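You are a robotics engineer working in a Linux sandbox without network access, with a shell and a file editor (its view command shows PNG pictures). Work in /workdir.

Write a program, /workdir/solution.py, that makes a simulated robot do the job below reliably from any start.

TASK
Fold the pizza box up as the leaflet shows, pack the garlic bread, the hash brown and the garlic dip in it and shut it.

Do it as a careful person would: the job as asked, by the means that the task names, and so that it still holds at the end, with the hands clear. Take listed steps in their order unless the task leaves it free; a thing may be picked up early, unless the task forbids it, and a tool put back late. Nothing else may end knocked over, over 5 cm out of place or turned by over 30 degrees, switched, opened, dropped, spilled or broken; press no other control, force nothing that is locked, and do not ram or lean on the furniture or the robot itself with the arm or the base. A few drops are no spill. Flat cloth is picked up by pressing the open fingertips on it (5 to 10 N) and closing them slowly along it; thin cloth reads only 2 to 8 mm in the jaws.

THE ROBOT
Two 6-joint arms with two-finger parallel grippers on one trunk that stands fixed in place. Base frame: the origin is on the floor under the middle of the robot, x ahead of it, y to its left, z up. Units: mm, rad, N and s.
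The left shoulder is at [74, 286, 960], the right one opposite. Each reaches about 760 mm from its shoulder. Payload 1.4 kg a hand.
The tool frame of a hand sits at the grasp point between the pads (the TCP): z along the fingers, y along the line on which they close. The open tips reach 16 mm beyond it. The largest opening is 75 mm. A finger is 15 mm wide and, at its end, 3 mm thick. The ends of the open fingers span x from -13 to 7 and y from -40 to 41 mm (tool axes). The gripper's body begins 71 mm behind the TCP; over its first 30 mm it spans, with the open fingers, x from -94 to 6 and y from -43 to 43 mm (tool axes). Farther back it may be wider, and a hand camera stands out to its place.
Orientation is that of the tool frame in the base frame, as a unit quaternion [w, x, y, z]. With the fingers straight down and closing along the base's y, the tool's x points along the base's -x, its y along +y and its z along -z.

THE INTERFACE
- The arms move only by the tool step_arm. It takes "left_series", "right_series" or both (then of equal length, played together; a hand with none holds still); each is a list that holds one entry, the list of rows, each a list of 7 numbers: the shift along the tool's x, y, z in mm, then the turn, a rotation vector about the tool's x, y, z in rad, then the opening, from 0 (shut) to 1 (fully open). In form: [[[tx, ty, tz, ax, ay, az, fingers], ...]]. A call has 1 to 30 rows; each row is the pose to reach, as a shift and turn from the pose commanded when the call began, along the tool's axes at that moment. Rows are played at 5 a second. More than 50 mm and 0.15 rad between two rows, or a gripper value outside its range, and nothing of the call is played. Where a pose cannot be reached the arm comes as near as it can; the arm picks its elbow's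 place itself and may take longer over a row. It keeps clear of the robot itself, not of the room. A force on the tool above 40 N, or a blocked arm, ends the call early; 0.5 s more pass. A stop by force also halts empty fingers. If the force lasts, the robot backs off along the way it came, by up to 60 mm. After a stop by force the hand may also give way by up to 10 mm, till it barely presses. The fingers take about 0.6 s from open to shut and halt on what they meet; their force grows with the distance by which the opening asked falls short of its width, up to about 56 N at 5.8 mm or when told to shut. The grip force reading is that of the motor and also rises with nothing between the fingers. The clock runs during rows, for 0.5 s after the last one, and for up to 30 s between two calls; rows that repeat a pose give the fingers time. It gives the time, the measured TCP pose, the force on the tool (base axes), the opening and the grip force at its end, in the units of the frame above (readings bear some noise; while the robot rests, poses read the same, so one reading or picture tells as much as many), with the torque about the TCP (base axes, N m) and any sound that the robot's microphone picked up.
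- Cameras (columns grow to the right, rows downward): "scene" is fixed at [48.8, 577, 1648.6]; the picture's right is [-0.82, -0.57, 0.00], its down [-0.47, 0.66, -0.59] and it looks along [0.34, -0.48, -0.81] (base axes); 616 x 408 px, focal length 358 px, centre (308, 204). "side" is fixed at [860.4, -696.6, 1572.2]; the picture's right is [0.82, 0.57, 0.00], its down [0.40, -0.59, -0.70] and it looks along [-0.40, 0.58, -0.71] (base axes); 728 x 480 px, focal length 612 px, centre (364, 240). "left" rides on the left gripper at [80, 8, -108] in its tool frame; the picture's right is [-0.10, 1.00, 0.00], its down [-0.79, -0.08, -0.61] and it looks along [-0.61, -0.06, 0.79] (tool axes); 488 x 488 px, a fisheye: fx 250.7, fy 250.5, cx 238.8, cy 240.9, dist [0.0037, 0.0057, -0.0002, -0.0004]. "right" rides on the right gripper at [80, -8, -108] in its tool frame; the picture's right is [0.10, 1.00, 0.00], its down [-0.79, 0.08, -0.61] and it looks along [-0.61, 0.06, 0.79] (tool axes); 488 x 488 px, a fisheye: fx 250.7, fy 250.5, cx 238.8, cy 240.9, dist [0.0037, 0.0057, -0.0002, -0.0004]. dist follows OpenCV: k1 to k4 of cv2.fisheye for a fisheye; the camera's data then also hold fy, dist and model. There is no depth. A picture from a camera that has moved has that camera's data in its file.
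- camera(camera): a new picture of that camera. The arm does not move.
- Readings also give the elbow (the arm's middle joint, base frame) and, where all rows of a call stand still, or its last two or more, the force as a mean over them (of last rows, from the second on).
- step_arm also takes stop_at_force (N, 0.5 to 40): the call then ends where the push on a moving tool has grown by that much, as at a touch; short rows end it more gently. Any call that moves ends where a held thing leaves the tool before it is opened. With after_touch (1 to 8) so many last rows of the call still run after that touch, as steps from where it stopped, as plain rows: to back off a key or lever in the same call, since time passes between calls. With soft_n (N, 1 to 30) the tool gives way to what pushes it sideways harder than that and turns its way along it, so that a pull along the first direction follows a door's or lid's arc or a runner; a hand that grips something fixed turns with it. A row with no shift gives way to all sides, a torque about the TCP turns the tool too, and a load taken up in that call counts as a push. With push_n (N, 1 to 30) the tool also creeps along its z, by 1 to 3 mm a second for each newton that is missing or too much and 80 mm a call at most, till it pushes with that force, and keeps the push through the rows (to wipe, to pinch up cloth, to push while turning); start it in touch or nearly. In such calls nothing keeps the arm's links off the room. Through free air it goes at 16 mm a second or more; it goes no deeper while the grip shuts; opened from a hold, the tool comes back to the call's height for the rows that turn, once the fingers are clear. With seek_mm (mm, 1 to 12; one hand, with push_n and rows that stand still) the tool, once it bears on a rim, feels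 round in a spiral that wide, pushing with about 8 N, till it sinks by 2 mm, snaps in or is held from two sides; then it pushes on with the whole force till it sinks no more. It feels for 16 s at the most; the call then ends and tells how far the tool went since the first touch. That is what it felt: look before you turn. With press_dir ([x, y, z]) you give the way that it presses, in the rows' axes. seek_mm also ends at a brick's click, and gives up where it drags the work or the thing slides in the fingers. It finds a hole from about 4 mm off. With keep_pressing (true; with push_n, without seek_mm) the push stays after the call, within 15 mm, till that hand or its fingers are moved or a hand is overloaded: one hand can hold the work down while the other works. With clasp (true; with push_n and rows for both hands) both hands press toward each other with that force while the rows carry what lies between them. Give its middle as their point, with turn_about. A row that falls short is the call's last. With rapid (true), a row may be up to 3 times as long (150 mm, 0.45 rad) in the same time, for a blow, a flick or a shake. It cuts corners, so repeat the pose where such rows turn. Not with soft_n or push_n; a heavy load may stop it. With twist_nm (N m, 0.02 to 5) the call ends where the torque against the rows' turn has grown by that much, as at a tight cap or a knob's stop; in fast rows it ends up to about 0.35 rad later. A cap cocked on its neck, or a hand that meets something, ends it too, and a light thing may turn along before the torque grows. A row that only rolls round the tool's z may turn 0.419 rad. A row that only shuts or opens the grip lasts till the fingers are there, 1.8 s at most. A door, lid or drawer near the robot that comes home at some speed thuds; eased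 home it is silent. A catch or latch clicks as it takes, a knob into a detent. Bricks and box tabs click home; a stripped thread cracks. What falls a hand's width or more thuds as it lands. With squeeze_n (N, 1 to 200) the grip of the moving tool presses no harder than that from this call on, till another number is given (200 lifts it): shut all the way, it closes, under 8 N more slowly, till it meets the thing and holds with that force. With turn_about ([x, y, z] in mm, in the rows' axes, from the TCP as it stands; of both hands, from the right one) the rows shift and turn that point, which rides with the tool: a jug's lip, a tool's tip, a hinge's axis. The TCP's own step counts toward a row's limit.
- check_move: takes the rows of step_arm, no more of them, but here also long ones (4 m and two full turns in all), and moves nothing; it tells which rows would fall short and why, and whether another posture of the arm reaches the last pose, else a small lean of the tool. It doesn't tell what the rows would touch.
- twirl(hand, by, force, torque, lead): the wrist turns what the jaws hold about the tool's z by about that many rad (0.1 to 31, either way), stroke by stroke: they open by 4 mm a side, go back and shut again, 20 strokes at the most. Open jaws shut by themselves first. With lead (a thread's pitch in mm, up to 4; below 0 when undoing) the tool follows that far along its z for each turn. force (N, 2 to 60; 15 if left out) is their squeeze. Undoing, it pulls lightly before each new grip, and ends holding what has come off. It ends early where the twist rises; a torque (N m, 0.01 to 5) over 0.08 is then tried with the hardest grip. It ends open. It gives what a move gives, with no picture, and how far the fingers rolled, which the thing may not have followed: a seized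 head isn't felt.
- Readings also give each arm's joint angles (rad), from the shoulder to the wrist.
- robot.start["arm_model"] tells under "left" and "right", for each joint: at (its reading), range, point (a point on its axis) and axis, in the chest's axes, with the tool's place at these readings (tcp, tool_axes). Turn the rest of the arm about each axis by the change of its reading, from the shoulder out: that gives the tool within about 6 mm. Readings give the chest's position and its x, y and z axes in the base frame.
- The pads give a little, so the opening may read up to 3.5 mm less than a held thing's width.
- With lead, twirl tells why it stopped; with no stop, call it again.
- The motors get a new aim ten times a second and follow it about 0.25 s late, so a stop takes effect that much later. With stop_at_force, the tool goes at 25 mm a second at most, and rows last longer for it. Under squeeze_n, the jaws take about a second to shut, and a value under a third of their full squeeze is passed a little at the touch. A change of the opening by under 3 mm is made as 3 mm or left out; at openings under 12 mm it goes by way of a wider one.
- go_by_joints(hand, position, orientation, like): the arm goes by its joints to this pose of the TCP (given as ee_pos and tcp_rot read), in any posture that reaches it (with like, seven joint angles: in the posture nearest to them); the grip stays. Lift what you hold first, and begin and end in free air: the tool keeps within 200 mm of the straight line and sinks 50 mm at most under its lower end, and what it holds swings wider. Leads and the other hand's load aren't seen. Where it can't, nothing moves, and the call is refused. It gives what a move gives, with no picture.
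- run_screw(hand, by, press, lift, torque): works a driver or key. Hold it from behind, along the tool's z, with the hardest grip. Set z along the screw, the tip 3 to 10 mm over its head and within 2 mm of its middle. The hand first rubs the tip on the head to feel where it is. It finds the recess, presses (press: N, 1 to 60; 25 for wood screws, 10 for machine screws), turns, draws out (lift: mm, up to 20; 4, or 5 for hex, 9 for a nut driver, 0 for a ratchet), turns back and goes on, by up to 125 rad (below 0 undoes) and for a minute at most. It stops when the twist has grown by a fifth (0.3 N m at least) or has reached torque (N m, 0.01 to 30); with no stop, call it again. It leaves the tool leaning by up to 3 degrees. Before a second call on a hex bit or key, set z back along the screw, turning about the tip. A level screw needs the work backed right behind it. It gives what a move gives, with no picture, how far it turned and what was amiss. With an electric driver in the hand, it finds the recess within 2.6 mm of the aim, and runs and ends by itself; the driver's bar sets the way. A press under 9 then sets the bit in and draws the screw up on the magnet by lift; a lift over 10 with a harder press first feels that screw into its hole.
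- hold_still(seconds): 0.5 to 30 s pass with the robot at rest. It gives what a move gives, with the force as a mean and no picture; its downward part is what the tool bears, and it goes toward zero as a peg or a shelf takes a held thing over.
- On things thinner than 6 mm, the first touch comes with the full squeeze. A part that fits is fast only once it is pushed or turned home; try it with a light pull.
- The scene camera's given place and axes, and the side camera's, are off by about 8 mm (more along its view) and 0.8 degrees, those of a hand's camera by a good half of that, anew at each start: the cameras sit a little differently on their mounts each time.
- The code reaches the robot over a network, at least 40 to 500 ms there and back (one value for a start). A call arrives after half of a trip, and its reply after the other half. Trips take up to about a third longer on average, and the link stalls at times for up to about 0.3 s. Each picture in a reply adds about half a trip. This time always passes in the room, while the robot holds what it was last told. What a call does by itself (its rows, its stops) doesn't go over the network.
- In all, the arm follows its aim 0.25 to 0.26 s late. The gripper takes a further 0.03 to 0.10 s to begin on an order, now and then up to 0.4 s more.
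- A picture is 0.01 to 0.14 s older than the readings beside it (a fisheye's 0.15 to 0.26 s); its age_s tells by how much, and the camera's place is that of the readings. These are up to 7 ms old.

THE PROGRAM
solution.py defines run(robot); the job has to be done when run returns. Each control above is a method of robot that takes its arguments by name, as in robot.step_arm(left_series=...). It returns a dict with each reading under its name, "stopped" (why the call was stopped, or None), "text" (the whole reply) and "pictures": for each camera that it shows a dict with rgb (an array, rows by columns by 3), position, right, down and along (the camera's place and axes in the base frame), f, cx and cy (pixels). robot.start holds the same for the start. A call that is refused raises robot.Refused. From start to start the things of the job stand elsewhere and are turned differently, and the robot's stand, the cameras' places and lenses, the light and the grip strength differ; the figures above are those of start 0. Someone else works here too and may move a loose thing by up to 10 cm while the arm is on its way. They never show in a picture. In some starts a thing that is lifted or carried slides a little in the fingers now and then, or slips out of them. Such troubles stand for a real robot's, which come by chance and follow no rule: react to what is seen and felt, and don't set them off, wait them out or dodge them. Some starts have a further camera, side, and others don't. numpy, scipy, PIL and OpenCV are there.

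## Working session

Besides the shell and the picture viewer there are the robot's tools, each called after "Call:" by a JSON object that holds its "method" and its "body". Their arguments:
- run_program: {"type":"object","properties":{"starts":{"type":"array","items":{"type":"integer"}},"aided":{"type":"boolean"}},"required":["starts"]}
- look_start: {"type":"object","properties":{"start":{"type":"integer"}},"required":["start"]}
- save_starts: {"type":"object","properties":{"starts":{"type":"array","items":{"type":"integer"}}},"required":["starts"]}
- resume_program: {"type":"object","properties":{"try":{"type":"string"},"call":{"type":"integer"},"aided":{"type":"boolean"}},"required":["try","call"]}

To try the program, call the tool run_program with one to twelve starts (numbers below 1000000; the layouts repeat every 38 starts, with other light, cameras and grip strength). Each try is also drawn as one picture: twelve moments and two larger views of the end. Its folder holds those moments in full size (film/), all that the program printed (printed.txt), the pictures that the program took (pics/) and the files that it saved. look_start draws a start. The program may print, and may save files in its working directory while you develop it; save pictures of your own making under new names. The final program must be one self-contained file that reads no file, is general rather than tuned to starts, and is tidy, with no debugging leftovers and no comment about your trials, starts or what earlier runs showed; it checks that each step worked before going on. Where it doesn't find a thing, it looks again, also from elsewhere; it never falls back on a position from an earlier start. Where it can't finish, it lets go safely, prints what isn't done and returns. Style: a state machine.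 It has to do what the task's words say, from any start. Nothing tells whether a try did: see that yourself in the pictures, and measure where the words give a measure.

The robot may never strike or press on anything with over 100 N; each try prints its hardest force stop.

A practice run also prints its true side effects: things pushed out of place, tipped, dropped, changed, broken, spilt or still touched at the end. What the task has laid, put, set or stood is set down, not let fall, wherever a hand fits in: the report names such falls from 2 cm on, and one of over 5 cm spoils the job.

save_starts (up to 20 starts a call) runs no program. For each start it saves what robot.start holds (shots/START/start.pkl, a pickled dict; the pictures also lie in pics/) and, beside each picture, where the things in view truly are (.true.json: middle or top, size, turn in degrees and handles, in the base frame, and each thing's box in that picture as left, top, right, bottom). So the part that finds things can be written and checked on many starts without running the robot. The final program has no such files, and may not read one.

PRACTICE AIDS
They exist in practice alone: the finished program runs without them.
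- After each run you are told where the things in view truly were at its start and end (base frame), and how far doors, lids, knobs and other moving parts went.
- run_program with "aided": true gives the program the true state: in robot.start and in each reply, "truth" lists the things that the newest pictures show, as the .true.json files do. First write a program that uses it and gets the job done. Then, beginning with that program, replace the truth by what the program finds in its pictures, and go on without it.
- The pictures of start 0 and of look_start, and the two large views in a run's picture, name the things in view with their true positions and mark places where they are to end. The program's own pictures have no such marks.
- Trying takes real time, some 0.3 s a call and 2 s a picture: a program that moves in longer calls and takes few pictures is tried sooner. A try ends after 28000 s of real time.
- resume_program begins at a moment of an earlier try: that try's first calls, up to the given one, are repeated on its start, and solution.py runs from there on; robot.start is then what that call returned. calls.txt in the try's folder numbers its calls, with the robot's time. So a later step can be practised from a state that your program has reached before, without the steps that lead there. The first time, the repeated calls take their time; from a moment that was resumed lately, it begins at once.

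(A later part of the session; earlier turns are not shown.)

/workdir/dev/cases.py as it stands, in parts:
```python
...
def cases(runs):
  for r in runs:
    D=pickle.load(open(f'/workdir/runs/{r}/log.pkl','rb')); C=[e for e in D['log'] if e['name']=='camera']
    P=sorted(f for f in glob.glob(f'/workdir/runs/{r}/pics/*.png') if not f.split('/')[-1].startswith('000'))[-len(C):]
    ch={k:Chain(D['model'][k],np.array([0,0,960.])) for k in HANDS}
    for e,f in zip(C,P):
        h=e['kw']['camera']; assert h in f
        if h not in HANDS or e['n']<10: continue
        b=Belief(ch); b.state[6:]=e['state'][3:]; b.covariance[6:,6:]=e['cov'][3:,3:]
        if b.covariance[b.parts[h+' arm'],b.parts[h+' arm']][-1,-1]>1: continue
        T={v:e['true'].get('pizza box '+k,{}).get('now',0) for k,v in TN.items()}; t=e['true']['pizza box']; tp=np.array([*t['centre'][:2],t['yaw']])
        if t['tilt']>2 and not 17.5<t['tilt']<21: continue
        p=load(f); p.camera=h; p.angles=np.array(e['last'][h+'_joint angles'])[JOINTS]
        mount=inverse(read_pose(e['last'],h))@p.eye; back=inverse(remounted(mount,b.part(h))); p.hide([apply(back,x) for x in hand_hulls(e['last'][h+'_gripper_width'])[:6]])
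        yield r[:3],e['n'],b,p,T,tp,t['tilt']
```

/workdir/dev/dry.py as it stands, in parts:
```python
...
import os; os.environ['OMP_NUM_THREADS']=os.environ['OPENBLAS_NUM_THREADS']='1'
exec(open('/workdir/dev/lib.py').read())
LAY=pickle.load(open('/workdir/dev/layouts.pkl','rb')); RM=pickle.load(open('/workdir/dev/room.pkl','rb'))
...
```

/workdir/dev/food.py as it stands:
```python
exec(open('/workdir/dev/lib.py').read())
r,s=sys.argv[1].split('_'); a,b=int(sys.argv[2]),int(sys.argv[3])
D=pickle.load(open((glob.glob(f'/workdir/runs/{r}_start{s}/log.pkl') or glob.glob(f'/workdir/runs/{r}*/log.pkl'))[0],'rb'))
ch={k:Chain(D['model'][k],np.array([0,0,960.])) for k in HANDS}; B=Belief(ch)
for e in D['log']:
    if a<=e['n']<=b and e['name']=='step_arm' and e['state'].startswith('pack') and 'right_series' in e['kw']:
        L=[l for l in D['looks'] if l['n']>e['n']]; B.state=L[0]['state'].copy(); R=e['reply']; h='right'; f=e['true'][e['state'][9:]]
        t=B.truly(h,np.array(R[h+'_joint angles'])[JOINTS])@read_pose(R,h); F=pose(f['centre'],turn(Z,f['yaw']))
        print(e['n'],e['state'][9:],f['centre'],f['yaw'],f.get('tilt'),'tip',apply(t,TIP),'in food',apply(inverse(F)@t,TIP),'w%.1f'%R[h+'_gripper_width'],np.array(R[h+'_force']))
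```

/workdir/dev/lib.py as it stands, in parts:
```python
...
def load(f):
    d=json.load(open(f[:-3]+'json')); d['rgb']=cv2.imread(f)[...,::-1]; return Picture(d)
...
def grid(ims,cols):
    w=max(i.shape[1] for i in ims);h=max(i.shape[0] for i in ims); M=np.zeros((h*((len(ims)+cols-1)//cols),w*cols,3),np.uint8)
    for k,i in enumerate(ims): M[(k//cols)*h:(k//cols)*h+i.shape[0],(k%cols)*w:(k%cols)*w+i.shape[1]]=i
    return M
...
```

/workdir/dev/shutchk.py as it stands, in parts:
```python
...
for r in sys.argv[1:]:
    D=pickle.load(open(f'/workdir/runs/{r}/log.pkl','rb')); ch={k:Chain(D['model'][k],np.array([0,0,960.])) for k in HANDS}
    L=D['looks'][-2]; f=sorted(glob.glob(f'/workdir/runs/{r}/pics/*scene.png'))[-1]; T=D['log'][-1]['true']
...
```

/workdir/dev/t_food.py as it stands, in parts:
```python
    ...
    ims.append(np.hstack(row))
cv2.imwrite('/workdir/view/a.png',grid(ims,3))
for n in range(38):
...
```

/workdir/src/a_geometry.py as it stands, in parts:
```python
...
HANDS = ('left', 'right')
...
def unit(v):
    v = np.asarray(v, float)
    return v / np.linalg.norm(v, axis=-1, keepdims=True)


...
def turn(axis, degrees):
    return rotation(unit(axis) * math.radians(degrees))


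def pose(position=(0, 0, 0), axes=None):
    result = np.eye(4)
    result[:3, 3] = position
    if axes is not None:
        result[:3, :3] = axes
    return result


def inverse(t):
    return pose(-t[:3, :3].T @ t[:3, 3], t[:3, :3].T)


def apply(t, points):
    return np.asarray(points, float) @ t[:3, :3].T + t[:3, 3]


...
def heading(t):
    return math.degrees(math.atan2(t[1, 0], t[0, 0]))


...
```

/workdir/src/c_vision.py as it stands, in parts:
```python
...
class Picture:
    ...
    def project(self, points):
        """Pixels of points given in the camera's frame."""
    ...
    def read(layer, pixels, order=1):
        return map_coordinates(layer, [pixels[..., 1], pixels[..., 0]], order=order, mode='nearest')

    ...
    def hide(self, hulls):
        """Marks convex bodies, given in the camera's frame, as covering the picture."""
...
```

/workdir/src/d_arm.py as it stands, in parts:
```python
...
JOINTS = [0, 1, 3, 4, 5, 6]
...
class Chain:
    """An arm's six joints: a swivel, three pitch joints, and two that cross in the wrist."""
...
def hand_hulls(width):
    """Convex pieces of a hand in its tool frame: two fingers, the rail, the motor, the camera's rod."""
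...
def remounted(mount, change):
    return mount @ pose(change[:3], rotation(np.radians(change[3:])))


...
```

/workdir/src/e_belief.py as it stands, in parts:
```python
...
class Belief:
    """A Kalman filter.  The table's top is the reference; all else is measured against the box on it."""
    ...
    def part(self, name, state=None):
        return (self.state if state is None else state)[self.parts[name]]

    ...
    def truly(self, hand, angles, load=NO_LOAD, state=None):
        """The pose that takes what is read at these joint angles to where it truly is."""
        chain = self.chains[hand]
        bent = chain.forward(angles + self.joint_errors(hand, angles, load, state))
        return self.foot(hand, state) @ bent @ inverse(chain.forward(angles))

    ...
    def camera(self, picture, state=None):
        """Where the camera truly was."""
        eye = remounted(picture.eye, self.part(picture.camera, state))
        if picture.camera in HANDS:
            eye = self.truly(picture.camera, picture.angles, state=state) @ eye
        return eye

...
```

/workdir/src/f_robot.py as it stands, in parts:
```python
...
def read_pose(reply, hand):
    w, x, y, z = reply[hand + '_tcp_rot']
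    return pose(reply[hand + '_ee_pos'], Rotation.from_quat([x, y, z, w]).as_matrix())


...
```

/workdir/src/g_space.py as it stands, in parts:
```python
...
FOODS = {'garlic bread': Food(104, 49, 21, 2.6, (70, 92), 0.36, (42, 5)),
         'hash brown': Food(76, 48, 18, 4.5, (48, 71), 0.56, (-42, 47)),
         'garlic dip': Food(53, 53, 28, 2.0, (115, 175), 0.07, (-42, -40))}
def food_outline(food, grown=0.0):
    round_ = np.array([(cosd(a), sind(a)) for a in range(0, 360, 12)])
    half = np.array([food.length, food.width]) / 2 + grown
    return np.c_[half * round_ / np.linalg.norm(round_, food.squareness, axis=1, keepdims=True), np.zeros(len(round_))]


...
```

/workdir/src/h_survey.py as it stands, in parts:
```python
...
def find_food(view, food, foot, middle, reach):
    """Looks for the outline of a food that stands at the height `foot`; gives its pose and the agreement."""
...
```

Call:
{"method": "run_program", "body": {"starts": [98,117], "aided": true}}

```text
start 98: the program ran to its end; ended at 829 s after 260 calls; force stops 0; side effects: none; picture: runs/070_start98/film.png
truly, at the start (base frame, mm): pizza box middle [367.0, 164.0, 741.0], turned 0.0 degrees; garlic bread middle [562.0, -291.0, 760.0], turned -123.0 degrees; pizza box inside top [367.0, 166.0, 743.0], turned 0.0 degrees; hash brown middle [496.0, -228.0, 759.0], turned -133.0 degrees; garlic dip middle [418.0, -193.0, 764.0], turned -115.0 degrees; pizza box left side middle [241.0, 165.0, 741.0], turned to 0.0 degrees (shut 90.0, open 0.0); pizza box left front ear middle [241.0, 32.0, 741.0], turned to -0.0 degrees (shut 90.0, open 0.0); pizza box front wall middle [366.0, 33.0, 741.0], turned to -0.0 degrees (shut 90.0, open 0.0); pizza box wall top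 middle [366.0, 6.0, 741.0], turned to 0.0 degrees (shut 90.0, open 0.0); pizza box inner wall middle [366.0, -21.0, 741.0], turned to 0.0 degrees (shut 90.0, open 0.0); pizza box left back ear middle [242.0, 295.0, 741.0], turned to 0.0 degrees (shut 90.0, open 0.0); pizza box back wall middle [368.0, 295.0, 741.0], turned to -0.0 degrees (shut 90.0, open 0.0); pizza box right side middle [493.0, 163.0, 741.0], turned to 0.0 degrees (shut 90.0, open 0.0); pizza box right front ear middle [492.0, 31.0, 741.0], turned to -0.0 degrees (shut 90.0, open 0.0); order board middle [494.0, -239.0, 745.0], turned -127.0 degrees; pizza box right back ear middle [493.0, 293.0, 741.0], turned to 0.0 degrees (shut 90.0, open 0.0)
truly, at the end (base frame, mm): pizza box middle [370.0, 145.0, 741.0], turned -14.0 degrees; garlic bread middle [412.0, 136.0, 753.0], turned -105.0 degrees; pizza box inside top [371.0, 146.0, 743.0], turned -14.0 degrees; hash brown middle [340.0, 195.0, 752.0], turned -104.0 degrees; garlic dip middle [321.0, 116.0, 757.0], turned -41.0 degrees; pizza box left back ear middle [324.0, 263.0, 766.0], turned to 89.4 degrees (shut 90.0, open 0.0); pizza box back wall middle [397.0, 249.0, 766.0], turned to 87.5 degrees (shut 90.0, open 0.0); order board middle [494.0, -239.0, 745.0], turned -127.0 degrees; pizza box left lid wing middle [278.0, 173.0, 767.0], turned to 91.6 degrees (shut 90.0, open 0.0); pizza box left side middle [272.0, 170.0, 766.0], turned to 89.8 degrees (shut 90.0, open 0.0); pizza box right back ear middle [468.0, 226.0, 766.0], turned to 89.5 degrees (shut 90.0, open 0.0); pizza box lid middle [372.0, 152.0, 786.0], turned to 94.4 degrees (shut 90.0, open 0.0)
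truly, parts that move: pizza box left side turns from 90 (shut) to 0 (open) degrees: 0 at the start, -0.1 to 134.2 on the way, 89.8 at the end; pizza box left front ear turns from 90 (shut) to 0 (open) degrees: -0 at the start, -0 to 149.1 on the way, 89.6 at the end; pizza box front wall turns from 90 (shut) to 0 (open) degrees: -0 at the start, -1.8 to 90.5 on the way, 89.4 at the end; pizza box wall top turns from 90 (shut) to 0 (open) degrees: 0 at the start, 0 to 97.5 on the way, 85.5 at the end; pizza box inner wall turns from 90 (shut) to 0 (open) degrees: 0 at the start, 0 to 110.2 on the way, 93.6 at the end; pizza box left back ear turns from 90 (shut) to 0 (open) degrees: 0 at the start, -0.5 to 138.1 on the way, 89.4 at the end; pizza box back wall turns from 90 (shut) to 0 (open) degrees: -0 at the start, -0.5 to 89.3 on the way, 87.5 at the end; pizza box right side turns from 90 (shut) to 0 (open) degrees: 0 at the start, -0.1 to 149.5 on the way, 89.6 at the end
The box is folded, packed and shut.

start 117: the program ran to its end; ended at 717 s after 262 calls; force stops 1, the hardest at 40 N; side effects: none; picture: runs/070_start117/film.png
truly, at the start (base frame, mm): pizza box middle [490.0, 150.0, 741.0], turned 30.0 degrees; garlic bread middle [703.0, -275.0, 760.0], turned -115.0 degrees; pizza box inside top [489.0, 152.0, 743.0], turned 30.0 degrees; hash brown middle [629.0, -223.0, 759.0], turned -125.0 degrees; garlic dip middle [546.0, -201.0, 764.0], turned -107.0 degrees; pizza box left side middle [381.0, 88.0, 741.0], turned to 0.0 degrees (shut 90.0, open 0.0); pizza box left back ear middle [317.0, 201.0, 741.0], turned to 0.0 degrees (shut 90.0, open 0.0); pizza box back wall middle [425.0, 264.0, 741.0], turned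 to -0.0 degrees (shut 90.0, open 0.0); pizza box left front ear middle [446.0, -27.0, 741.0], turned to -0.0 degrees (shut 90.0, open 0.0); pizza box left lid wing middle [261.0, 319.0, 741.0], turned to 0.0 degrees (shut 90.0, open 0.0); pizza box lid middle [363.0, 373.0, 741.0], turned to 0.0 degrees (shut 90.0, open 0.0); pizza box front wall middle [554.0, 36.0, 741.0], turned to -0.0 degrees (shut 90.0, open 0.0); order board middle [628.0, -234.0, 745.0], turned -119.0 degrees; pizza box wall top middle [568.0, 13.0, 741.0], turned to 0.0 degrees (shut 90.0, open 0.0); pizza box inner wall middle [581.0, -11.0, 741.0], turned to 0.0 degrees (shut 90.0, open 0.0); pizza box right side middle [599.0, 212.0, 741.0], turned to 0.0 degrees (shut 90.0, open 0.0)
truly, at the end (base frame, mm): pizza box middle [362.0, 119.0, 741.0], turned -14.0 degrees; garlic bread middle [695.0, -267.0, 760.0], turned -124.0 degrees; pizza box inside top [362.0, 120.0, 743.0], turned -14.0 degrees; hash brown middle [629.0, -223.0, 759.0], turned -125.0 degrees; garlic dip middle [546.0, -201.0, 764.0], turned -107.0 degrees; pizza box left lid wing middle [324.0, 359.0, 840.0], turned to 91.2 degrees (shut 90.0, open 0.0); pizza box lid flap middle [438.0, 416.0, 900.0], turned to 76.5 degrees (shut 90.0, open 0.0); pizza box lid middle [420.0, 343.0, 822.0], turned to 9.4 degrees (shut 90.0, open 0.0); pizza box left back ear middle [316.0, 241.0, 766.0], turned to 82.8 degrees (shut 90.0, open 0.0); pizza box right lid wing middle [511.0, 311.0, 840.0], turned to 91.6 degrees (shut 90.0, open 0.0); pizza box back wall middle [394.0, 243.0, 752.0], turned to 26.4 degrees (shut 90.0, open 0.0); pizza box left side middle [263.0, 144.0, 766.0], turned to 89.3 degrees (shut 90.0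, open 0.0); pizza box right back ear middle [461.0, 203.0, 766.0], turned to 82.1 degrees (shut 90.0, open 0.0)
truly, parts that move: pizza box left side turns from 90 (shut) to 0 (open) degrees: 0 at the start, -0.1 to 132.9 on the way, 89.3 at the end; pizza box left back ear turns from 90 (shut) to 0 (open) degrees: 0 at the start, -0.6 to 138.3 on the way, 82.8 at the end; pizza box back wall turns from 90 (shut) to 0 (open) degrees: -0 at the start, -0.5 to 83.9 on the way, 26.4 at the end; pizza box left front ear turns from 90 (shut) to 0 (open) degrees: -0 at the start, -0 to 149.5 on the way, 89.6 at the end; pizza box left lid wing turns from 90 (shut) to 0 (open) degrees: 0 at the start, 0 to 153 on the way, 91.2 at the end; pizza box lid turns from 90 (shut) to 0 (open) degrees: 0 at the start, -0.1 to 10.4 on the way, 9.4 at the end; pizza box front wall turns from 90 (shut) to 0 (open) degrees: -0 at the start, -2.7 to 90.3 on the way, 89.4 at the end; pizza box wall top turns from 90 (shut) to 0 (open) degrees: 0 at the start, 0 to 98.7 on the way, 86.7 at the end
pack the garlic bread: the garlic bread has moved
pack the garlic bread: there is no room for the hands
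pack the garlic bread: the garlic bread has moved
pack the garlic bread: there is no room for the hands
pack the garlic bread: the right arm stopped: stopped in row 7 (right hand): the force on the tool passed its limit at 40 N (the readings are from after the stop); the commanded pose is now the measured one
pack the garlic bread: the garlic bread has moved
pack the garlic bread: there is no room for the hands
pack the garlic bread: the garlic bread has moved
Giving up: cannot pack the garlic bread.  Not done: pack the garlic bread, pack the hash brown, pack the garlic dip, shut the lid.
```

```bash
cd /workdir; dev/lg 070_117 "set the box" | sed 's/s-=.*box/box/' ; python3 dev/food.py 070_117 200 300 | cut -c1-200; grep room runs/070_start117/log.txt
```

```text
== set the box ready #1 @220 t=622
   plan Align -1 24  m10
   -> box 362 119 -14 0
== pack the garlic bread #1 @220 t=622
   plan Pack -14 38 -9 -18 90  m10
   -> box 362 119 -14 0
== pack the garlic bread #1 @223 t=629
   plan Pack NONE
   FAIL there is no room for the hands | box 362 119 -14 0
   look @227 left ok 0.51 83 wide [ 7.3 -1.4 -1. ]
   -> box 362 119 -14 0
== pack the garlic bread #2 @227 t=638
   plan Pack -27 38 -9 0 90  m7
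   -> box 362 119 -14 0
== pack the garlic bread #3 @232 t=650
   plan Pack NONE
   FAIL there is no room for the hands | box 362 119 -14 0
   look @236 left ok 0.55 98 wide [ 7.4 -1.3 -0.8]
   -> box 362 119 -14 0
== pack the garlic bread #4 @236 t=658
   plan Pack -14 38 -9 -18 90  m10
   FAIL the right arm stopped: stopped in row 7 (right hand): force at 40 N  | box 362 119 -14 0
   look @246 left ok 0.57 96 wide [ 8.1 -1.7 -0.6]
   -> box 362 119 -14 0
== pack the garlic bread #5 @246 t=681
   plan Pack 0 38 -9 -18 90  m4
   -> box 362 119 -14 0
== pack the garlic bread #5 @251 t=692
   plan Pack NONE
   FAIL there is no room for the hands | box 362 119 -14 0
   look @255 left ok 0.55 106 wide [ 6.8 -1.9 -0.7]
   -> box 362 119 -14 0
== pack the garlic bread #6 @255 t=702
   plan Pack 0 38 -9 -18 90  m5
   -> box 362 119 -14 0
== pack the garlic bread #6 @260 t=713
END t=717 box 362 119 -14 0 [ 416.5 -294.    20. ] [ 341.8 -267.2   19. ] [ 255.9 -266.    24. ]
222 garlic bread [703.0, -275.0, 760.0] -115.0 0 tip [ 697.7 -291.9  821.8] in food [17.5  2.3 61.8] w75.0 [-3.3  0.6  1. ]
224 garlic bread [703.0, -275.0, 760.0] -115.0 0 tip [ 666.  -316.7  867.4] in food [ 53.4 -15.9 107.4] w75.0 [ 3.6 -0.9  0.3]
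225 garlic bread [703.0, -275.0, 760.0] -115.0 0 tip [ 248.8 -399.6  983.4] in food [ 304.9 -359.   223.4] w75.0 [ 0.1 -0.3  0.4]
229 garlic bread [703.0, -275.0, 760.0] -115.0 0 tip [ 420.6 -252.3  990.9] in food [  98.8 -265.5  230.9] w75.0 [-1.4  0.4 -0.5]
231 garlic bread [703.0, -275.0, 760.0] -115.0 0 tip [ 712.8 -279.2  821.1] in food [-0.3 10.6 61.1] w75.0 [-3.4 -0.4  0.7]
233 garlic bread [703.0, -275.0, 760.0] -115.0 0 tip [ 679.4 -299.8  866.2] in food [ 32.5 -10.9 106.2] w75.0 [ 2.  -0.1 -0.2]
234 garlic bread [703.0, -275.0, 760.0] -115.0 0 tip [ 247.7 -400.3  982.2] in food [ 306.  -359.7  222.2] w75.0 [0.9 0.2 1.1]
238 garlic bread [703.0, -275.0, 760.0] -115.0 0 tip [ 418.5 -251.4  988.7] in food [  98.8 -267.8  228.7] w75.0 [-0.6  0.1  0.4]
240 garlic bread [703.0, -275.0, 760.0] -115.0 0 tip [ 700.8 -294.2  819.3] in food [18.3  6.1 59.3] w75.0 [-3.5  1.   1.1]
242 garlic bread [695.0, -267.0, 760.0] -124.0 0 tip [ 699.6 -285.   756.2] in food [12.3 13.9 -3.8] w59.1 [ 2.  -0.4 -1.1]
243 garlic bread [695.0, -267.0, 760.0] -124.0 0 tip [ 667.7 -316.2  794.9] in food [56.   4.9 34.9] w75.0 [ 3.7  0.2 -1. ]
244 garlic bread [695.0, -267.0, 760.0] -124.0 0 tip [ 246.7 -397.9  986.6] in food [ 359.2 -298.4  226.6] w75.0 [ 0.8 -0.4  1. ]
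248 garlic bread [695.0, -267.0, 760.0] -124.0 0 tip [ 419.4 -247.4  991.4] in food [ 137.8 -239.4  231.4] w75.0 [-0.3  0.1 -0.4]
250 garlic bread [695.0, -267.0, 760.0] -124.0 0 tip [ 697.5 -288.3  823. ] in food [16.3 14.  63. ] w75.0 [-4.4 -0.1 -1.2]
252 garlic bread [695.0, -267.0, 760.0] -124.0 0 tip [ 667.8 -314.5  869.6] in food [ 54.6   4.  109.6] w75.0 [3.2 0.  1.2]
253 garlic bread [695.0, -267.0, 760.0] -124.0 0 tip [ 248.8 -397.6  985.5] in food [ 357.8 -296.9  225.5] w75.0 [1.  0.3 1.9]
   room 323.0 [716. 238.   8.] [ 629.8 -234.4 -205.3] [ 5.  -1.7] [ 3.  -1.7] [ 3.3 -1. ]
   FAIL there is no room for the hands | s-=89 s+=89 fe-=90 fe+=90 be-=83 be+=82 front=89 top=87 inner=92 back=26 lid=9 flap=76 w-=91 w+=92 box 362 119 -14 0
   FAIL there is no room for the hands | s-=89 s+=89 fe-=90 fe+=90 be-=83 be+=82 front=89 top=87 inner=92 back=26 lid=9 flap=76 w-=91 w+=92 box 362 119 -14 0
   FAIL there is no room for the hands | s-=89 s+=89 fe-=90 fe+=90 be-=83 be+=82 front=89 top=87 inner=92 back=26 lid=9 flap=76 w-=91 w+=92 box 362 119 -14 0Traceback (most recent call last):
  File "/workdir/dev/food.py", line 7, in <module>
    L=[l for l in D['looks'] if l['n']>e['n']]; B.state=L[0]['state'].copy(); R=e['reply']; h='right'; f=e['true'][e['state'][9:]]
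                                                        ~^^^
IndexError: list index out of range
```

```bash
cd /workdir && dev/lg 070_98 | sed 's/s-=.*box/box/' | grep -v "^   width" | cut -c1-150
```

```text
== survey #1 @0 t=0
   ->  box 367 164 0 0
   room 205.0 [558.  168.    8.7] [ 474.2 -241.1 -215.8] [-19.3  -5.7] [-17.3  -3.3] [-16.7  -2.3]
== lift the near ear #1 @30 t=63
   plan LiftEar 1 0 at [400. 330.   8.   0.] m3 3s
   plan LiftEar 1 0  m8
   -> fe-=17 box 402 336 8 0
== start the near side #1 @41 t=101
   plan StartSide 1 60 (-60, 0) at [360. 330.   8.   0.] m3 18s
   plan StartSide 1 60 (-60, 0)  m3
   -> box 362 333 9 0
== lift the far ear #1 @52 t=152
   plan LiftEar 1 0 at [325. 240.   8.   0.] m10
   plan LiftEar 1 0  m10
   -> box 323 247 9 0
== start the far side #1 @62 t=183
   plan StartSide 1 64 (10, 0)  m5
   -> box 286 252 7 0
== fold the far side #1 @69 t=205
   plan FoldSide -1 40 153 (110, 30)  m9
   look @78 left ok 0.54 62 wide [-2.2 -4.5 -0.4]
   -> box 393 253 6 0
== fold the near side #1 @78 t=239
   plan FoldSide 1 44 136 (-55, 0)  m10
   -> box 368 206 2 0
== fold the far front ear #1 @87 t=267
   plan FoldEar 1 150  m10
   -> box 369 205 2 0
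== fold the near front ear #1 @94 t=297
   plan FoldEar 1 150  m10
   -> box 369 203 3 0
== fold the far back ear #1 @101 t=324
   plan FoldEar -1 140  m10
   -> box 372 199 4 0
== fold the near back ear #1 @108 t=347
   plan FoldEar -1 140  m10
   -> box 373 198 3 0
== raise the front wall #1 @115 t=370
   plan RaiseFront 1 1 -65 at [385. 245.   0.   0.] m10
   plan RaiseFront 1 1 -65  m10
   -> box 388 251 2 0
== crease the rim #1 @133 t=418
   plan CreaseRim 1 -45 (-25, -65, -6) at [365. 245.   8.   0.] m10
   plan CreaseRim 1 -45 (-25, -65, -6)  m10
   -> box 340 187 1 0
== roll the front wall over #1 @146 t=459
   plan RollFront -1 -1 55 at [342. 185.  -6.   0.] m10
   plan RollFront -1 -1 55 at [342. 185.  -6.   0.] m10
   plan RollFront -1 -1 55 at [342. 185.  -6.   0.] m9
   plan RollFront -1 -1 55  m1
   SOUND @172 heard: click, click
   -> box 339 186 1 0
== press the tabs home #1 @175 t=535
   plan PressRim 1 8  m10
   -> box 340 186 1 0
== raise the back wall #1 @182 t=558
   plan RaiseBack 88 50 12 (30, -215, 15)  m10
   look @189 left ok 0.56 69 [-4.5 -3.1 -1.2] top 92/85 inner 88/94
   -> box 344 184 1 0
== take the box up #1 @189 t=582
   plan TakeBox  m10
   look @191 left ok 0.64 116 [-3.8 -2.7 -1.2] top 91/85 inner 87/94
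   -> box 344 184 1 0
== fold the first wing #1 @192 t=591
   plan FoldWing 157 10 at [ 380.  155. -205.   20.] m10
   plan Carry 370 0  m10
   plan FoldWing 157 10  m10
   -> box 382 157 -203 19
== fold the second wing #1 @201 t=631
   plan FoldWing 157 10 at [ 375.  215. -197.   20.] m10
   plan Carry 330 0  m10
   plan FoldWing 157 10  m10
   -> box 381 220 -196 19
== put the box down #1 @210 t=672
   plan PutBox at [365. 145. -15.   0.] m10
   plan Carry 350 0  m10
   plan PutBox  m10
   -> box 369 147 -14 0
== fold the flap #1 @215 t=689
   plan FoldFlap 50 0 -1 20 0  m10
   -> box 370 143 -14 0
== set the box ready #1 @222 t=716
   plan Align -1 24  m10
   -> box 370 143 -14 0
== pack the garlic bread #1 @222 t=716
   plan Pack 0 22 0 0 90  m10
   look @228 right ok 0.60 61 [-4.2 -4.  -1.8] top 91/85 inner 88/94
   -> box 370 143 -14 0
== pack the hash brown #1 @230 t=739
   plan Pack 0 22 0 0 90  m10
   look @235 right NO 0.40 38 wide [-4.2 -4.  -1.8] top 91/85 inner 88/94
   -> box 370 143 -14 0
== pack the garlic dip #1 @238 t=761
   plan Pack 0 22 0 0 90  m10
   look @243 right ok 0.57 95 wide [-4.8 -3.  -1.6] top 91/85 inner 87/94
   -> box 370 143 -14 0
== shut the lid #1 @245 t=780
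   plan Shut -1 24  m10
   look @248 right ok 0.58 133 [-5.2 -2.1 -1.6] top 92/85 inner 87/94
   look @258 right ok 0.72 114 [-4.7 -1.9 -1.7] be+ 89/83 top 92/86 inner 87/94
   -> box 370 145 -14 0
END t=828 box 370 145 -14 0 [42.9  1.4 13. ] [-41.2  41.3  12. ] [-40.5 -40.   17. ]
```

```bash
cd /workdir && ls runs/070_start117/pics | tail -14; cat dev/mont.py; cat dev/lib.py; python3 - <<'P'
import pickle,glob,json,numpy as np
L=pickle.load(open('/workdir/dev/layouts.pkl','rb'))
print(type(L), list(L.items())[0] if isinstance(L,dict) else L[0])
P
```

```text
289_left.json
289_left.png
292_right.json
292_right.png
294_right.json
294_right.png
298_left.json
298_left.png
301_right.json
301_right.png
303_right.json
303_right.png
306_scene.json
306_scene.png
import sys,glob
from PIL import Image, ImageDraw
def mont(files,out,cols=3,scale=1.0,gain=1.0,crop=None):
    ims=[Image.open(f).convert('RGB') for f in files]
    if crop: ims=[i.crop(crop) for i in ims]
    if gain!=1: ims=[i.point(lambda v:int(255*(v/255)**(1/gain))) for i in ims]
    ims=[i.resize((int(i.width*scale),int(i.height*scale)),Image.LANCZOS) for i in ims]
    w=max(i.width for i in ims);h=max(i.height for i in ims)
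    M=Image.new('RGB',(w*min(cols,len(ims)),h*((len(ims)+cols-1)//cols)))
    for k,(i,f) in enumerate(zip(ims,files)):
        ImageDraw.Draw(i).text((3,3),f.split('/')[-1],fill='red'); M.paste(i,((k%cols)*w,(k//cols)*h))
    M.save(out)
if __name__=='__main__':
    import argparse
    a=argparse.ArgumentParser(); a.add_argument('files',nargs='+'); a.add_argument('-o',default='view/a.png'); a.add_argument('-c',type=int,default=3); a.add_argument('-s',type=float,default=1); a.add_argument('-g',type=float,default=1); a.add_argument('--crop',type=int,nargs=4)
    a=a.parse_args(); mont(a.files,a.o,a.c,a.s,a.g,a.crop)
import glob,json,pickle,sys,time
for f in sorted(glob.glob('/workdir/src/*.py')): exec(compile(open(f).read(),f,'exec'))
np.set_printoptions(suppress=True,precision=1,linewidth=200)
def load(f):
    d=json.load(open(f[:-3]+'json')); d['rgb']=cv2.imread(f)[...,::-1]; return Picture(d)
def overlay(pic,eye,folds,s=2,gain=1.0,extra=None):
    I=cv2.resize((255*(pic.rgb[...,::-1]/255)**(1/gain)).astype(np.uint8),None,fx=s,fy=s,interpolation=cv2.INTER_CUBIC)
    L=Lines(pic,eye,folds)
    for p,k in zip(L.pixels,L.kinds): cv2.circle(I,tuple(int(v) for v in ((p+.5)*s-.5)*8),8,[(0,0,255),(0,255,0),(255,0,0)][k],-1,cv2.LINE_AA,3)
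    for c in cv2.findContours(cv2.resize(pic.usable,None,fx=s,fy=s),cv2.RETR_LIST,cv2.CHAIN_APPROX_NONE)[0]: cv2.polylines(I,[c],True,(0,255,255),1)
    return I
def grid(ims,cols):
    w=max(i.shape[1] for i in ims);h=max(i.shape[0] for i in ims); M=np.zeros((h*((len(ims)+cols-1)//cols),w*cols,3),np.uint8)
    for k,i in enumerate(ims): M[(k//cols)*h:(k//cols)*h+i.shape[0],(k%cols)*w:(k%cols)*w+i.shape[1]]=i
    return M
def topview(pic,eye,u0,v0,w,h,s,z=3):
    u,v=np.meshgrid(np.arange(int(w*s))/s+u0,np.arange(int(h*s))/s+v0)
    q=pic.project(apply(inverse(eye),np.stack([u,v,0*u+z],-1))).astype(np.float32)
    return cv2.remap(pic.rgb[...,::-1].copy(),q[...,0],q[...,1],cv2.INTER_CUBIC),pic.sees(q)
exec(open('/workdir/dev/rig.py').read())
def true_box(truth):
    """box pose averaged over the flat panels' centres"""
    t={x['name']:x for x in truth}; b=t['pizza box']
    return pose([*b['centre'][:2],740],turn(Z,b['yaw']))
<class 'dict'> (0, {'pizza box': {'name': 'pizza box', 'centre': [433.0, 95.0, 741.0], 'size': [203.0, 213.0, 3.0], 'yaw': 11.0, 'tilt': 0, 'foot_top_z': [740.0, 743.0], 'box': [207, 156, 357, 285]}, 'garlic bread': {'name': 'garlic bread', 'centre': [609.0, -292.0, 760.0], 'size': [104.0, 49.0, 21.0], 'yaw': -103.0, 'tilt': 0, 'foot_top_z': [750.0, 771.0], 'box': [96, 299, 109, 313]}, 'pizza box inside': {'name': 'pizza box inside', 'top': [432.0, 97.0, 743.0], 'size': [176.0, 176.0], 'yaw': 11.0}, 'hash brown': {'name': 'hash brown', 'centre': [526.0, -255.0, 759.0], 'size': [76.0, 48.0, 18.0], 'yaw': -113.0, 'tilt': 0, 'foot_top_z': [750.0, 768.0], 'box': [97, 273, 127, 295]}, 'garlic dip': {'name': 'garlic dip', 'centre': [441.0, -250.0, 764.0], 'size': [53.0, 53.0, 28.0], 'yaw': -95.0, 'tilt': 0, 'foot_top_z': [750.0, 778.0], 'box': [82, 244,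 111, 274]}, 'pizza box left side': {'name': 'pizza box left side', 'centre': [309.0, 70.0, 741.0], 'moves': 'turns', 'axis': [-0.2, 0.98, 0.0], 'pivot': [333.0, 75.0, 741.0], 'now': 0.0, 'shut_open': [90.0, 0.0], 'box': [195, 123, 356, 198]}, 'pizza box left front ear': {'name': 'pizza box left front ear', 'centre': [336.0, -59.0, 741.0], 'handles': [[350.0, -80.0, 741.0]], 'moves': 'turns', 'axis': [-0.98, -0.2, 0.0], 'pivot': [329.0, -31.0, 741.0], 'now': -0.0, 'shut_open': [90.0, 0.0], 'box': [161, 166, 209, 205]}, 'pizza box left back ear': {'name': 'pizza box left back ear', 'centre': [284.0, 198.0, 741.0], 'handles': [[289.0, 220.0, 741.0]], 'moves': 'turns', 'axis': [0.98, 0.2, 0.0], 'pivot': [288.0, 172.0, 741.0], 'now': 0.0, 'shut_open': [90.0, 0.0], 'box': [348, 122, 391, 165]}, 'pizza box front wall': {'name': 'pizza box front wall', 'centre': [458.0, -33.0, 741.0], 'moves': 'turns', 'axis': [-0.98, -0.2, 0.0], 'pivot': [454.0, -9.0, 741.0], 'now': -0.0, 'shut_open': [90.0, 0.0], 'box': [176, 195, 246, 291]}, 'pizza box wall top': {'name': 'pizza box wall top', 'centre': [464.0, -60.0, 741.0], 'moves': 'turns', 'axis': [-0.98, -0.2, 0.0], 'pivot': [463.0, -56.0, 741.0], 'now': 0.0, 'shut_open': [90.0, 0.0], 'box': [174, 205, 221, 289]}, 'pizza box back wall': {'name': 'pizza box back wall', 'centre': [407.0, 223.0, 741.0], 'moves': 'turns', 'axis': [0.98, 0.2, 0.0], 'pivot': [411.0, 200.0, 741.0], 'now': -0.0, 'shut_open': [90.0, 0.0], 'box': [352, 151, 390, 260]}, 'pizza box inner wall': {'name': 'pizza box inner wall', 'centre': [469.0, -86.0, 741.0], 'handles': [[472.0, -101.0, 741.0]], 'moves': 'turns', 'axis': [-0.98, -0.2, 0.0], 'pivot': [464.0, -63.0, 741.0], 'now': 0.0, 'shut_open': [90.0, 0.0], 'box': [149, 206, 218, 293]}, 'pizza box left lid wing':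 {'name': 'pizza box left lid wing', 'centre': [268.0, 327.0, 741.0], 'handles': [[253.0, 335.0, 741.0]], 'moves': 'turns', 'axis': [-0.2, 0.98, 0.0], 'pivot': [287.0, 327.0, 741.0], 'now': 0.0, 'shut_open': [90.0, 0.0], 'box': [377, 91, 487, 178]}, 'pizza box right side': {'name': 'pizza box right side', 'centre': [556.0, 120.0, 741.0], 'moves': 'turns', 'axis': [0.2, -0.98, 0.0], 'pivot': [532.0, 115.0, 741.0], 'now': 0.0, 'shut_open': [90.0, 0.0], 'box': [248, 272, 322, 300]}, 'pizza box right front ear': {'name': 'pizza box right front ear', 'centre': [582.0, -10.0, 741.0], 'handles': [[582.0, -33.0, 741.0]], 'moves': 'turns', 'axis': [-0.98, -0.2, 0.0], 'pivot': [577.0, 19.0, 741.0], 'now': 0.0, 'shut_open': [90.0, 0.0], 'box': [220, 287, 254, 303]}, 'pizza box lid': {'name': 'pizza box lid', 'centre': [382.0, 347.0, 741.0], 'moves': 'turns', 'axis': [0.98, 0.2, 0.0], 'pivot': [402.0, 247.0, 741.0], 'now': 0.0, 'shut_open': [90.0, 0.0], 'box': [369, 114, 492, 256]}})
```

```bash
cd /workdir && python3 - <<'P'
import pickle,numpy as np
L=pickle.load(open('/workdir/dev/layouts.pkl','rb'))
rows=[]
for k,l in L.items():
    r=[]
    for n in ('garlic bread','hash brown','garlic dip'):
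        c=l[n]['centre']; d=np.hypot(c[0]-60,c[1]+300); b=np.degrees(np.arctan2(c[1]+300,c[0]-60))
        r.append((d,(l[n]['yaw']-b+90)%180-90,c[0],c[1]))
    rows.append((max(x[0] for x in r),k,r))
for m,k,r in sorted(rows,reverse=True): print(k,' | '.join('d%.0f rel%4.0f (%.0f,%.0f)'%x for x in r))
P
ls runs/070_start117/pics | tail -30 | grep right.png
```

```text
3 d643 rel  63 (703,-275) | d574 rel  47 (629,-223) | d496 rel  61 (546,-201)
6 d441 rel  71 (481,-169) | d521 rel  66 (569,-188) | d607 rel  84 (654,-177)
28 d428 rel  72 (474,-193) | d509 rel  67 (562,-216) | d594 rel  85 (647,-207)
37 d590 rel  52 (641,-404) | d535 rel  35 (594,-327) | d468 rel  47 (527,-274)
12 d471 rel  36 (531,-283) | d518 rel  35 (574,-363) | d589 rel  58 (637,-420)
36 d583 rel -59 (599,-79) | d499 rel -66 (533,-141) | d442 rel -40 (494,-217)
33 d404 rel  74 (441,-165) | d487 rel  69 (531,-175) | d573 rel  87 (614,-155)
21 d571 rel -37 (619,-184) | d509 rel -40 (567,-258) | d486 rel -12 (544,-340)
19 d415 rel  58 (444,-143) | d485 rel  55 (529,-175) | d568 rel  75 (614,-175)
18 d381 rel  77 (421,-179) | d465 rel  72 (511,-186) | d550 rel  90 (593,-163)
0 d549 rel  76 (609,-292) | d468 rel  61 (526,-255) | d384 rel  78 (441,-250)
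20 d382 rel -60 (442,-304) | d469 rel -74 (528,-275) | d540 rel -61 (594,-221)
27 d535 rel -71 (591,-237) | d446 rel -79 (504,-262) | d375 rel -54 (435,-311)
5 d477 rel   6 (528,-210) | d478 rel   7 (538,-300) | d522 rel  33 (576,-376)
13 d346 rel -87 (406,-301) | d436 rel  85 (496,-313) | d519 rel -80 (579,-295)
32 d510 rel -11 (512,-63) | d486 rel -11 (523,-153) | d506 rel  17 (561,-229)
14 d496 rel   9 (550,-222) | d507 rel -11 (539,-133) | d502 rel  -3 (499,-57)
34 d332 rel -79 (380,-212) | d423 rel -89 (468,-188) | d504 rel -75 (537,-138)
22 d502 rel  56 (562,-291) | d442 rel  38 (496,-228) | d374 rel  48 (418,-193)
25 d500 rel -12 (504,-70) | d473 rel -12 (512,-160) | d492 rel  16 (548,-237)
29 d491 rel  84 (550,-336) | d405 rel  71 (465,-305) | d320 rel  89 (380,-303)
11 d478 rel  35 (538,-306) | d449 rel  14 (502,-223) | d407 rel  22 (443,-161)
31 d459 rel   6 (511,-385) | d475 rel -15 (535,-298) | d476 rel  -8 (528,-213)
9 d364 rel -27 (419,-239) | d425 rel -46 (461,-159) | d470 rel -38 (472,-74)
7 d465 rel  70 (514,-198) | d390 rel  54 (428,-171) | d308 rel  67 (342,-175)
10 d315 rel  48 (354,-188) | d377 rel  49 (431,-235) | d457 rel  71 (515,-253)
26 d454 rel  15 (511,-353) | d457 rel  -7 (515,-262) | d446 rel   1 (490,-181)
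30 d438 rel -62 (495,-252) | d352 rel -68 (412,-289) | d295 rel -39 (351,-348)
35 d391 rel  -1 (444,-226) | d418 rel -23 (444,-136) | d431 rel -17 (415,-56)
4 d409 rel  27 (458,-394) | d392 rel   5 (452,-304) | d365 rel  10 (417,-226)
15 d322 rel  16 (358,-179) | d341 rel  21 (399,-260) | d402 rel  49 (462,-318)
16 d382 rel -34 (432,-213) | d325 rel -33 (385,-290) | d317 rel   1 (368,-374)
24 d382 rel -36 (385,-100) | d323 rel -34 (363,-188) | d312 rel  -1 (371,-273)
1 d379 rel  66 (424,-404) | d308 rel  46 (366,-334) | d233 rel  56 (293,-290)
17 d308 rel  -7 (362,-241) | d346 rel -32 (372,-151) | d374 rel -26 (353,-68)
8 d353 rel -34 (404,-220) | d298 rel -31 (358,-298) | d293 rel   3 (341,-382)
2 d345 rel -26 (394,-213) | d301 rel -21 (361,-298) | d310 rel  13 (359,-383)
23 d343 rel  28 (369,-448) | d327 rel   2 (382,-358) | d305 rel   5 (364,-275)
264_right.png
272_right.png
274_right.png
281_right.png
283_right.png
292_right.png
294_right.png
301_right.png
303_right.png
```

```bash
cd /workdir && cat > dev/spy.py <<'P'
# replays the right-hand pictures taken while packing: estimate against truth
exec(open('/workdir/dev/lib.py').read())
def cases(run):
    d=glob.glob(f'/workdir/runs/{run.split("_")[0]}_start{run.split("_")[1]}')[0]; D=pickle.load(open(d+'/log.pkl','rb'))
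    ch={k:Chain(D['model'][k],np.array([0,0,960.])) for k in HANDS}; B=Belief(ch)
    files=sorted(f for f in glob.glob(d+'/pics/*.png') if not f.split('/')[-1].startswith('000'))
    cams=[e for e in D['log'] if e['name']=='camera']; assert len(cams)==len(files),(len(cams),len(files))
    lookn={l['n'] for l in D['looks']}; last=None; fi=dict(zip([e['n'] for e in cams],files))
    for e in D['log']:
        if e['name']!='camera': last=e['reply']; continue
        if e['kw']['camera']!='right' or e['n'] in lookn or not(e['state'].startswith('pack') or (e['state']=='survey' and e['n']>26)): continue
        L=[l for l in D['looks'] if l['n']>e['n']] or D['looks'][-1:]; B.state=L[0]['state'].copy()
        pic=load(fi[e['n']]); pic.camera='right'; pic.angles=np.array(last['right_joint angles'])[JOINTS]
        snap=pickle.loads(D['snaps'][max(D['snaps'])]); mount=snap['hands']['mounts']['right']
        into=inverse(remounted(mount,B.part('right'))); pic.hide([apply(into,h) for h in hand_hulls(last['right_gripper_width'])[:6]])
        tool=B.truly('right',pic.angles)@read_pose(last,'right')
        for name in ([e['state'][9:]] if e['state']!='survey' else FOODS):
            if name in e['true']: t=e['true'][name]; yield dict(run=run,n=e['n'],pic=pic,eye=B.camera(pic),name=name,true=pose([*t['centre'][:2],t['foot_top_z'][0]],turn(Z,t['yaw'])),tool=tool,file=fi[e['n']])
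def draw(c,poses,s=2):
    pic=c['pic']; I=cv2.resize(pic.rgb[...,::-1].astype(np.uint8),None,fx=s,fy=s,interpolation=cv2.INTER_CUBIC); f=FOODS[c['name']]
    for W,col in zip(poses,[(0,255,0),(0,0,255),(255,0,0)]):
        for h in (0,f.height):
            for p in pic.project(apply(inverse(c['eye'])@W,food_outline(f)+h*Z)): cv2.circle(I,tuple(int(v) for v in (p+.5)*s),1,col,-1)
    m=(pic.project(apply(inverse(c['eye'])@poses[0],[0,0,10]))*s).astype(int).clip(200,488*s-200)
    I=I[m[1]-200:m[1]+200,m[0]-200:m[0]+200].copy(); cv2.putText(I,f"{c['run']} {c['n']}",(3,14),0,.5,(0,255,255)); return I
if __name__=='__main__':
    ims=[]
    for run in sys.argv[1:]:
        for c in cases(run):
            f=FOODS[c['name']]; T=c['true']; W,sc=find_food((c['pic'],c['eye']),f,T[2,3],T[:2,3],36); d=inverse(T)@W
            s=T[:3,3]-c['eye'][:3,3]; u=unit(s*[1,1,0]); e=(W-T)[:3,3]
            print(run,c['n'],c['name'][-5:],'score %.2f'%sc,'along %.0f aside %.0f'%(e@u,e@np.cross(Z,u)),'in food',d[:2,3],'yaw %.0f'%((heading(d)+90)%180-90 if f.length>f.width else 0),'elev %.0f dist %.0f'%(math.degrees(math.asin(-unit(s)[2])),np.linalg.norm(s)))
            ims.append(draw(c,[T,W]))
    cv2.imwrite('/workdir/view/a.png',grid(ims[:12],4))
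P
python3 dev/spy.py 070_117 069_41 070_98 069_61
```

```text
070_117 30 bread score 0.69 along 5 aside -1 in food [-1.   5.4] yaw 1 elev 39 dist 516
070_117 30 brown score 0.90 along 2 aside -3 in food [0.7 3.7] yaw -3 elev 44 dist 463
070_117 30 c dip score 0.88 along 3 aside -2 in food [0.1 4.2] yaw 0 elev 51 dist 412
070_117 223 bread score 0.88 along 21 aside -16 in food [-18.   19.6] yaw 3 elev 36 dist 194
070_117 230 bread score 0.69 along 7 aside -5 in food [2.  8.3] yaw 1 elev 39 dist 515
070_117 232 bread score 0.51 along 44 aside -22 in food [-34.2  35.5] yaw 29 elev 40 dist 179
070_117 239 bread score 0.65 along 8 aside -7 in food [ 2.7 10.1] yaw -1 elev 38 dist 516
070_117 241 bread score 0.87 along 7 aside -9 in food [-5.1 10.9] yaw 5 elev 37 dist 193
070_117 249 bread score 0.70 along 9 aside -5 in food [-0.8 10.7] yaw 0 elev 39 dist 511
070_117 251 bread score 0.40 along 58 aside -18 in food [-58.9  13.4] yaw 38 elev 37 dist 197
070_117 258 bread score 0.70 along 8 aside -5 in food [-0.1  9.6] yaw 0 elev 39 dist 511
070_117 260 bread score 0.36 along 46 aside -20 in food [-47.8  16. ] yaw -72 elev 38 dist 197
069_41 30 bread score 0.66 along -5 aside -7 in food [ 8.3 -2. ] yaw 5 elev 40 dist 510
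069_41 30 brown score 0.88 along -7 aside -3 in food [ 7.1 -3.2] yaw 1 elev 45 dist 458
069_41 30 c dip score 0.92 along -6 aside -1 in food [ 4.1 -4.3] yaw 0 elev 53 dist 408
069_41 217 bread score 0.85 along -4 aside -7 in food [6.7 4.6] yaw 1 elev 41 dist 186
069_41 226 bread score 0.68 along 1 aside -9 in food [6.4 6.9] yaw -1 elev 40 dist 507
069_41 228 bread score 0.83 along -8 aside -5 in food [8.1 4.8] yaw -1 elev 37 dist 199
069_41 233 bread score 0.88 along -1 aside -3 in food [0.6 2.9] yaw -1 elev 40 dist 196
069_41 235 brown score 0.85 along 1 aside -2 in food [-1.5  2.2] yaw -5 elev 47 dist 187
069_41 240 brown score 0.84 along -1 aside -3 in food [0.8 2.9] yaw 1 elev 49 dist 182
069_41 242 c dip score 1.00 along 1 aside -7 in food [6.  3.2] yaw 0 elev 52 dist 188
069_41 247 c dip score 1.00 along -2 aside -1 in food [ 1.6 -1.1] yaw 0 elev 53 dist 193
070_98 30 bread score 0.83 along -20 aside -8 in food [ 16.5 -13.1] yaw -1 elev 52 dist 399
070_98 30 brown score 0.97 along -18 aside 1 in food [14.7 -9.9] yaw -3 elev 60 dist 365
070_98 30 c dip score 0.96 along -14 aside 8 in food [  9.2 -13.4] yaw 0 elev 68 dist 341
070_98 225 bread score 0.93 along -10 aside 7 in food [ 9.9 -7.9] yaw -1 elev 51 dist 187
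070_98 230 bread score 0.90 along -2 aside 4 in food [ 2.3 -3.5] yaw -1 elev 54 dist 181
070_98 232 brown score 0.88 along -7 aside 7 in food [ 6.4 -6.8] yaw -1 elev 51 dist 188
070_98 238 brown score 0.88 along 2 aside 4 in food [-1.6 -4.5] yaw -2 elev 56 dist 181
070_98 240 c dip score 0.99 along -10 aside -2 in food [ 6.4 -7.3] yaw 0 elev 50 dist 188
070_98 245 c dip score 1.00 along -3 aside 6 in food [-4.2 -5.4] yaw 0 elev 54 dist 185
069_61 30 bread score 0.50 along -1 aside 5 in food [-4.1 -2.5] yaw 4 elev 59 dist 379
069_61 30 brown score 0.87 along 1 aside 8 in food [-6.  -4.9] yaw 0 elev 70 dist 347
069_61 30 c dip score 0.91 along 3 aside 5 in food [-4.6 -3.2] yaw 0 elev 80 dist 331
069_61 32 bread score 0.00 along 46 aside -67 in food [59.3 55.3] yaw 56 elev 49 dist 430
069_61 32 brown score 0.13 along -18 aside 25 in food [-13.6 -27.5] yaw 42 elev 59 dist 381
069_61 32 c dip score 0.14 along 0 aside 10 in food [-9.9 -2.3] yaw 0 elev 71 dist 345
069_61 34 bread score 0.81 along -0 aside 10 in food [-8.2 -5.1] yaw 2 elev 71 dist 344
069_61 34 brown score 0.96 along 5 aside 6 in food [-4.5 -6. ] yaw 2 elev 77 dist 334
069_61 34 c dip score 0.93 along 7 aside -0 in food [-4.9 -4.6] yaw 0 elev 73 dist 340
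069_61 207 bread score 0.89 along 8 aside 3 in food [-8.1 -2.4] yaw 2 elev 56 dist 184
069_61 212 bread score 0.89 along 8 aside 1 in food [-8.1 -0.8] yaw 1 elev 55 dist 186
069_61 214 brown score 0.86 along 6 aside 4 in food [-6.2 -3.6] yaw 0 elev 49 dist 179
069_61 220 brown score 0.83 along -1 aside 3 in food [ 0.7 -2.6] yaw -4 elev 50 dist 181
069_61 222 c dip score 0.99 along 5 aside 3 in food [-5.7 -1.7] yaw 0 elev 54 dist 186
069_61 227 c dip score 1.00 along 4 aside -0 in food [-3.9  1. ] yaw 0 elev 55 dist 189
```

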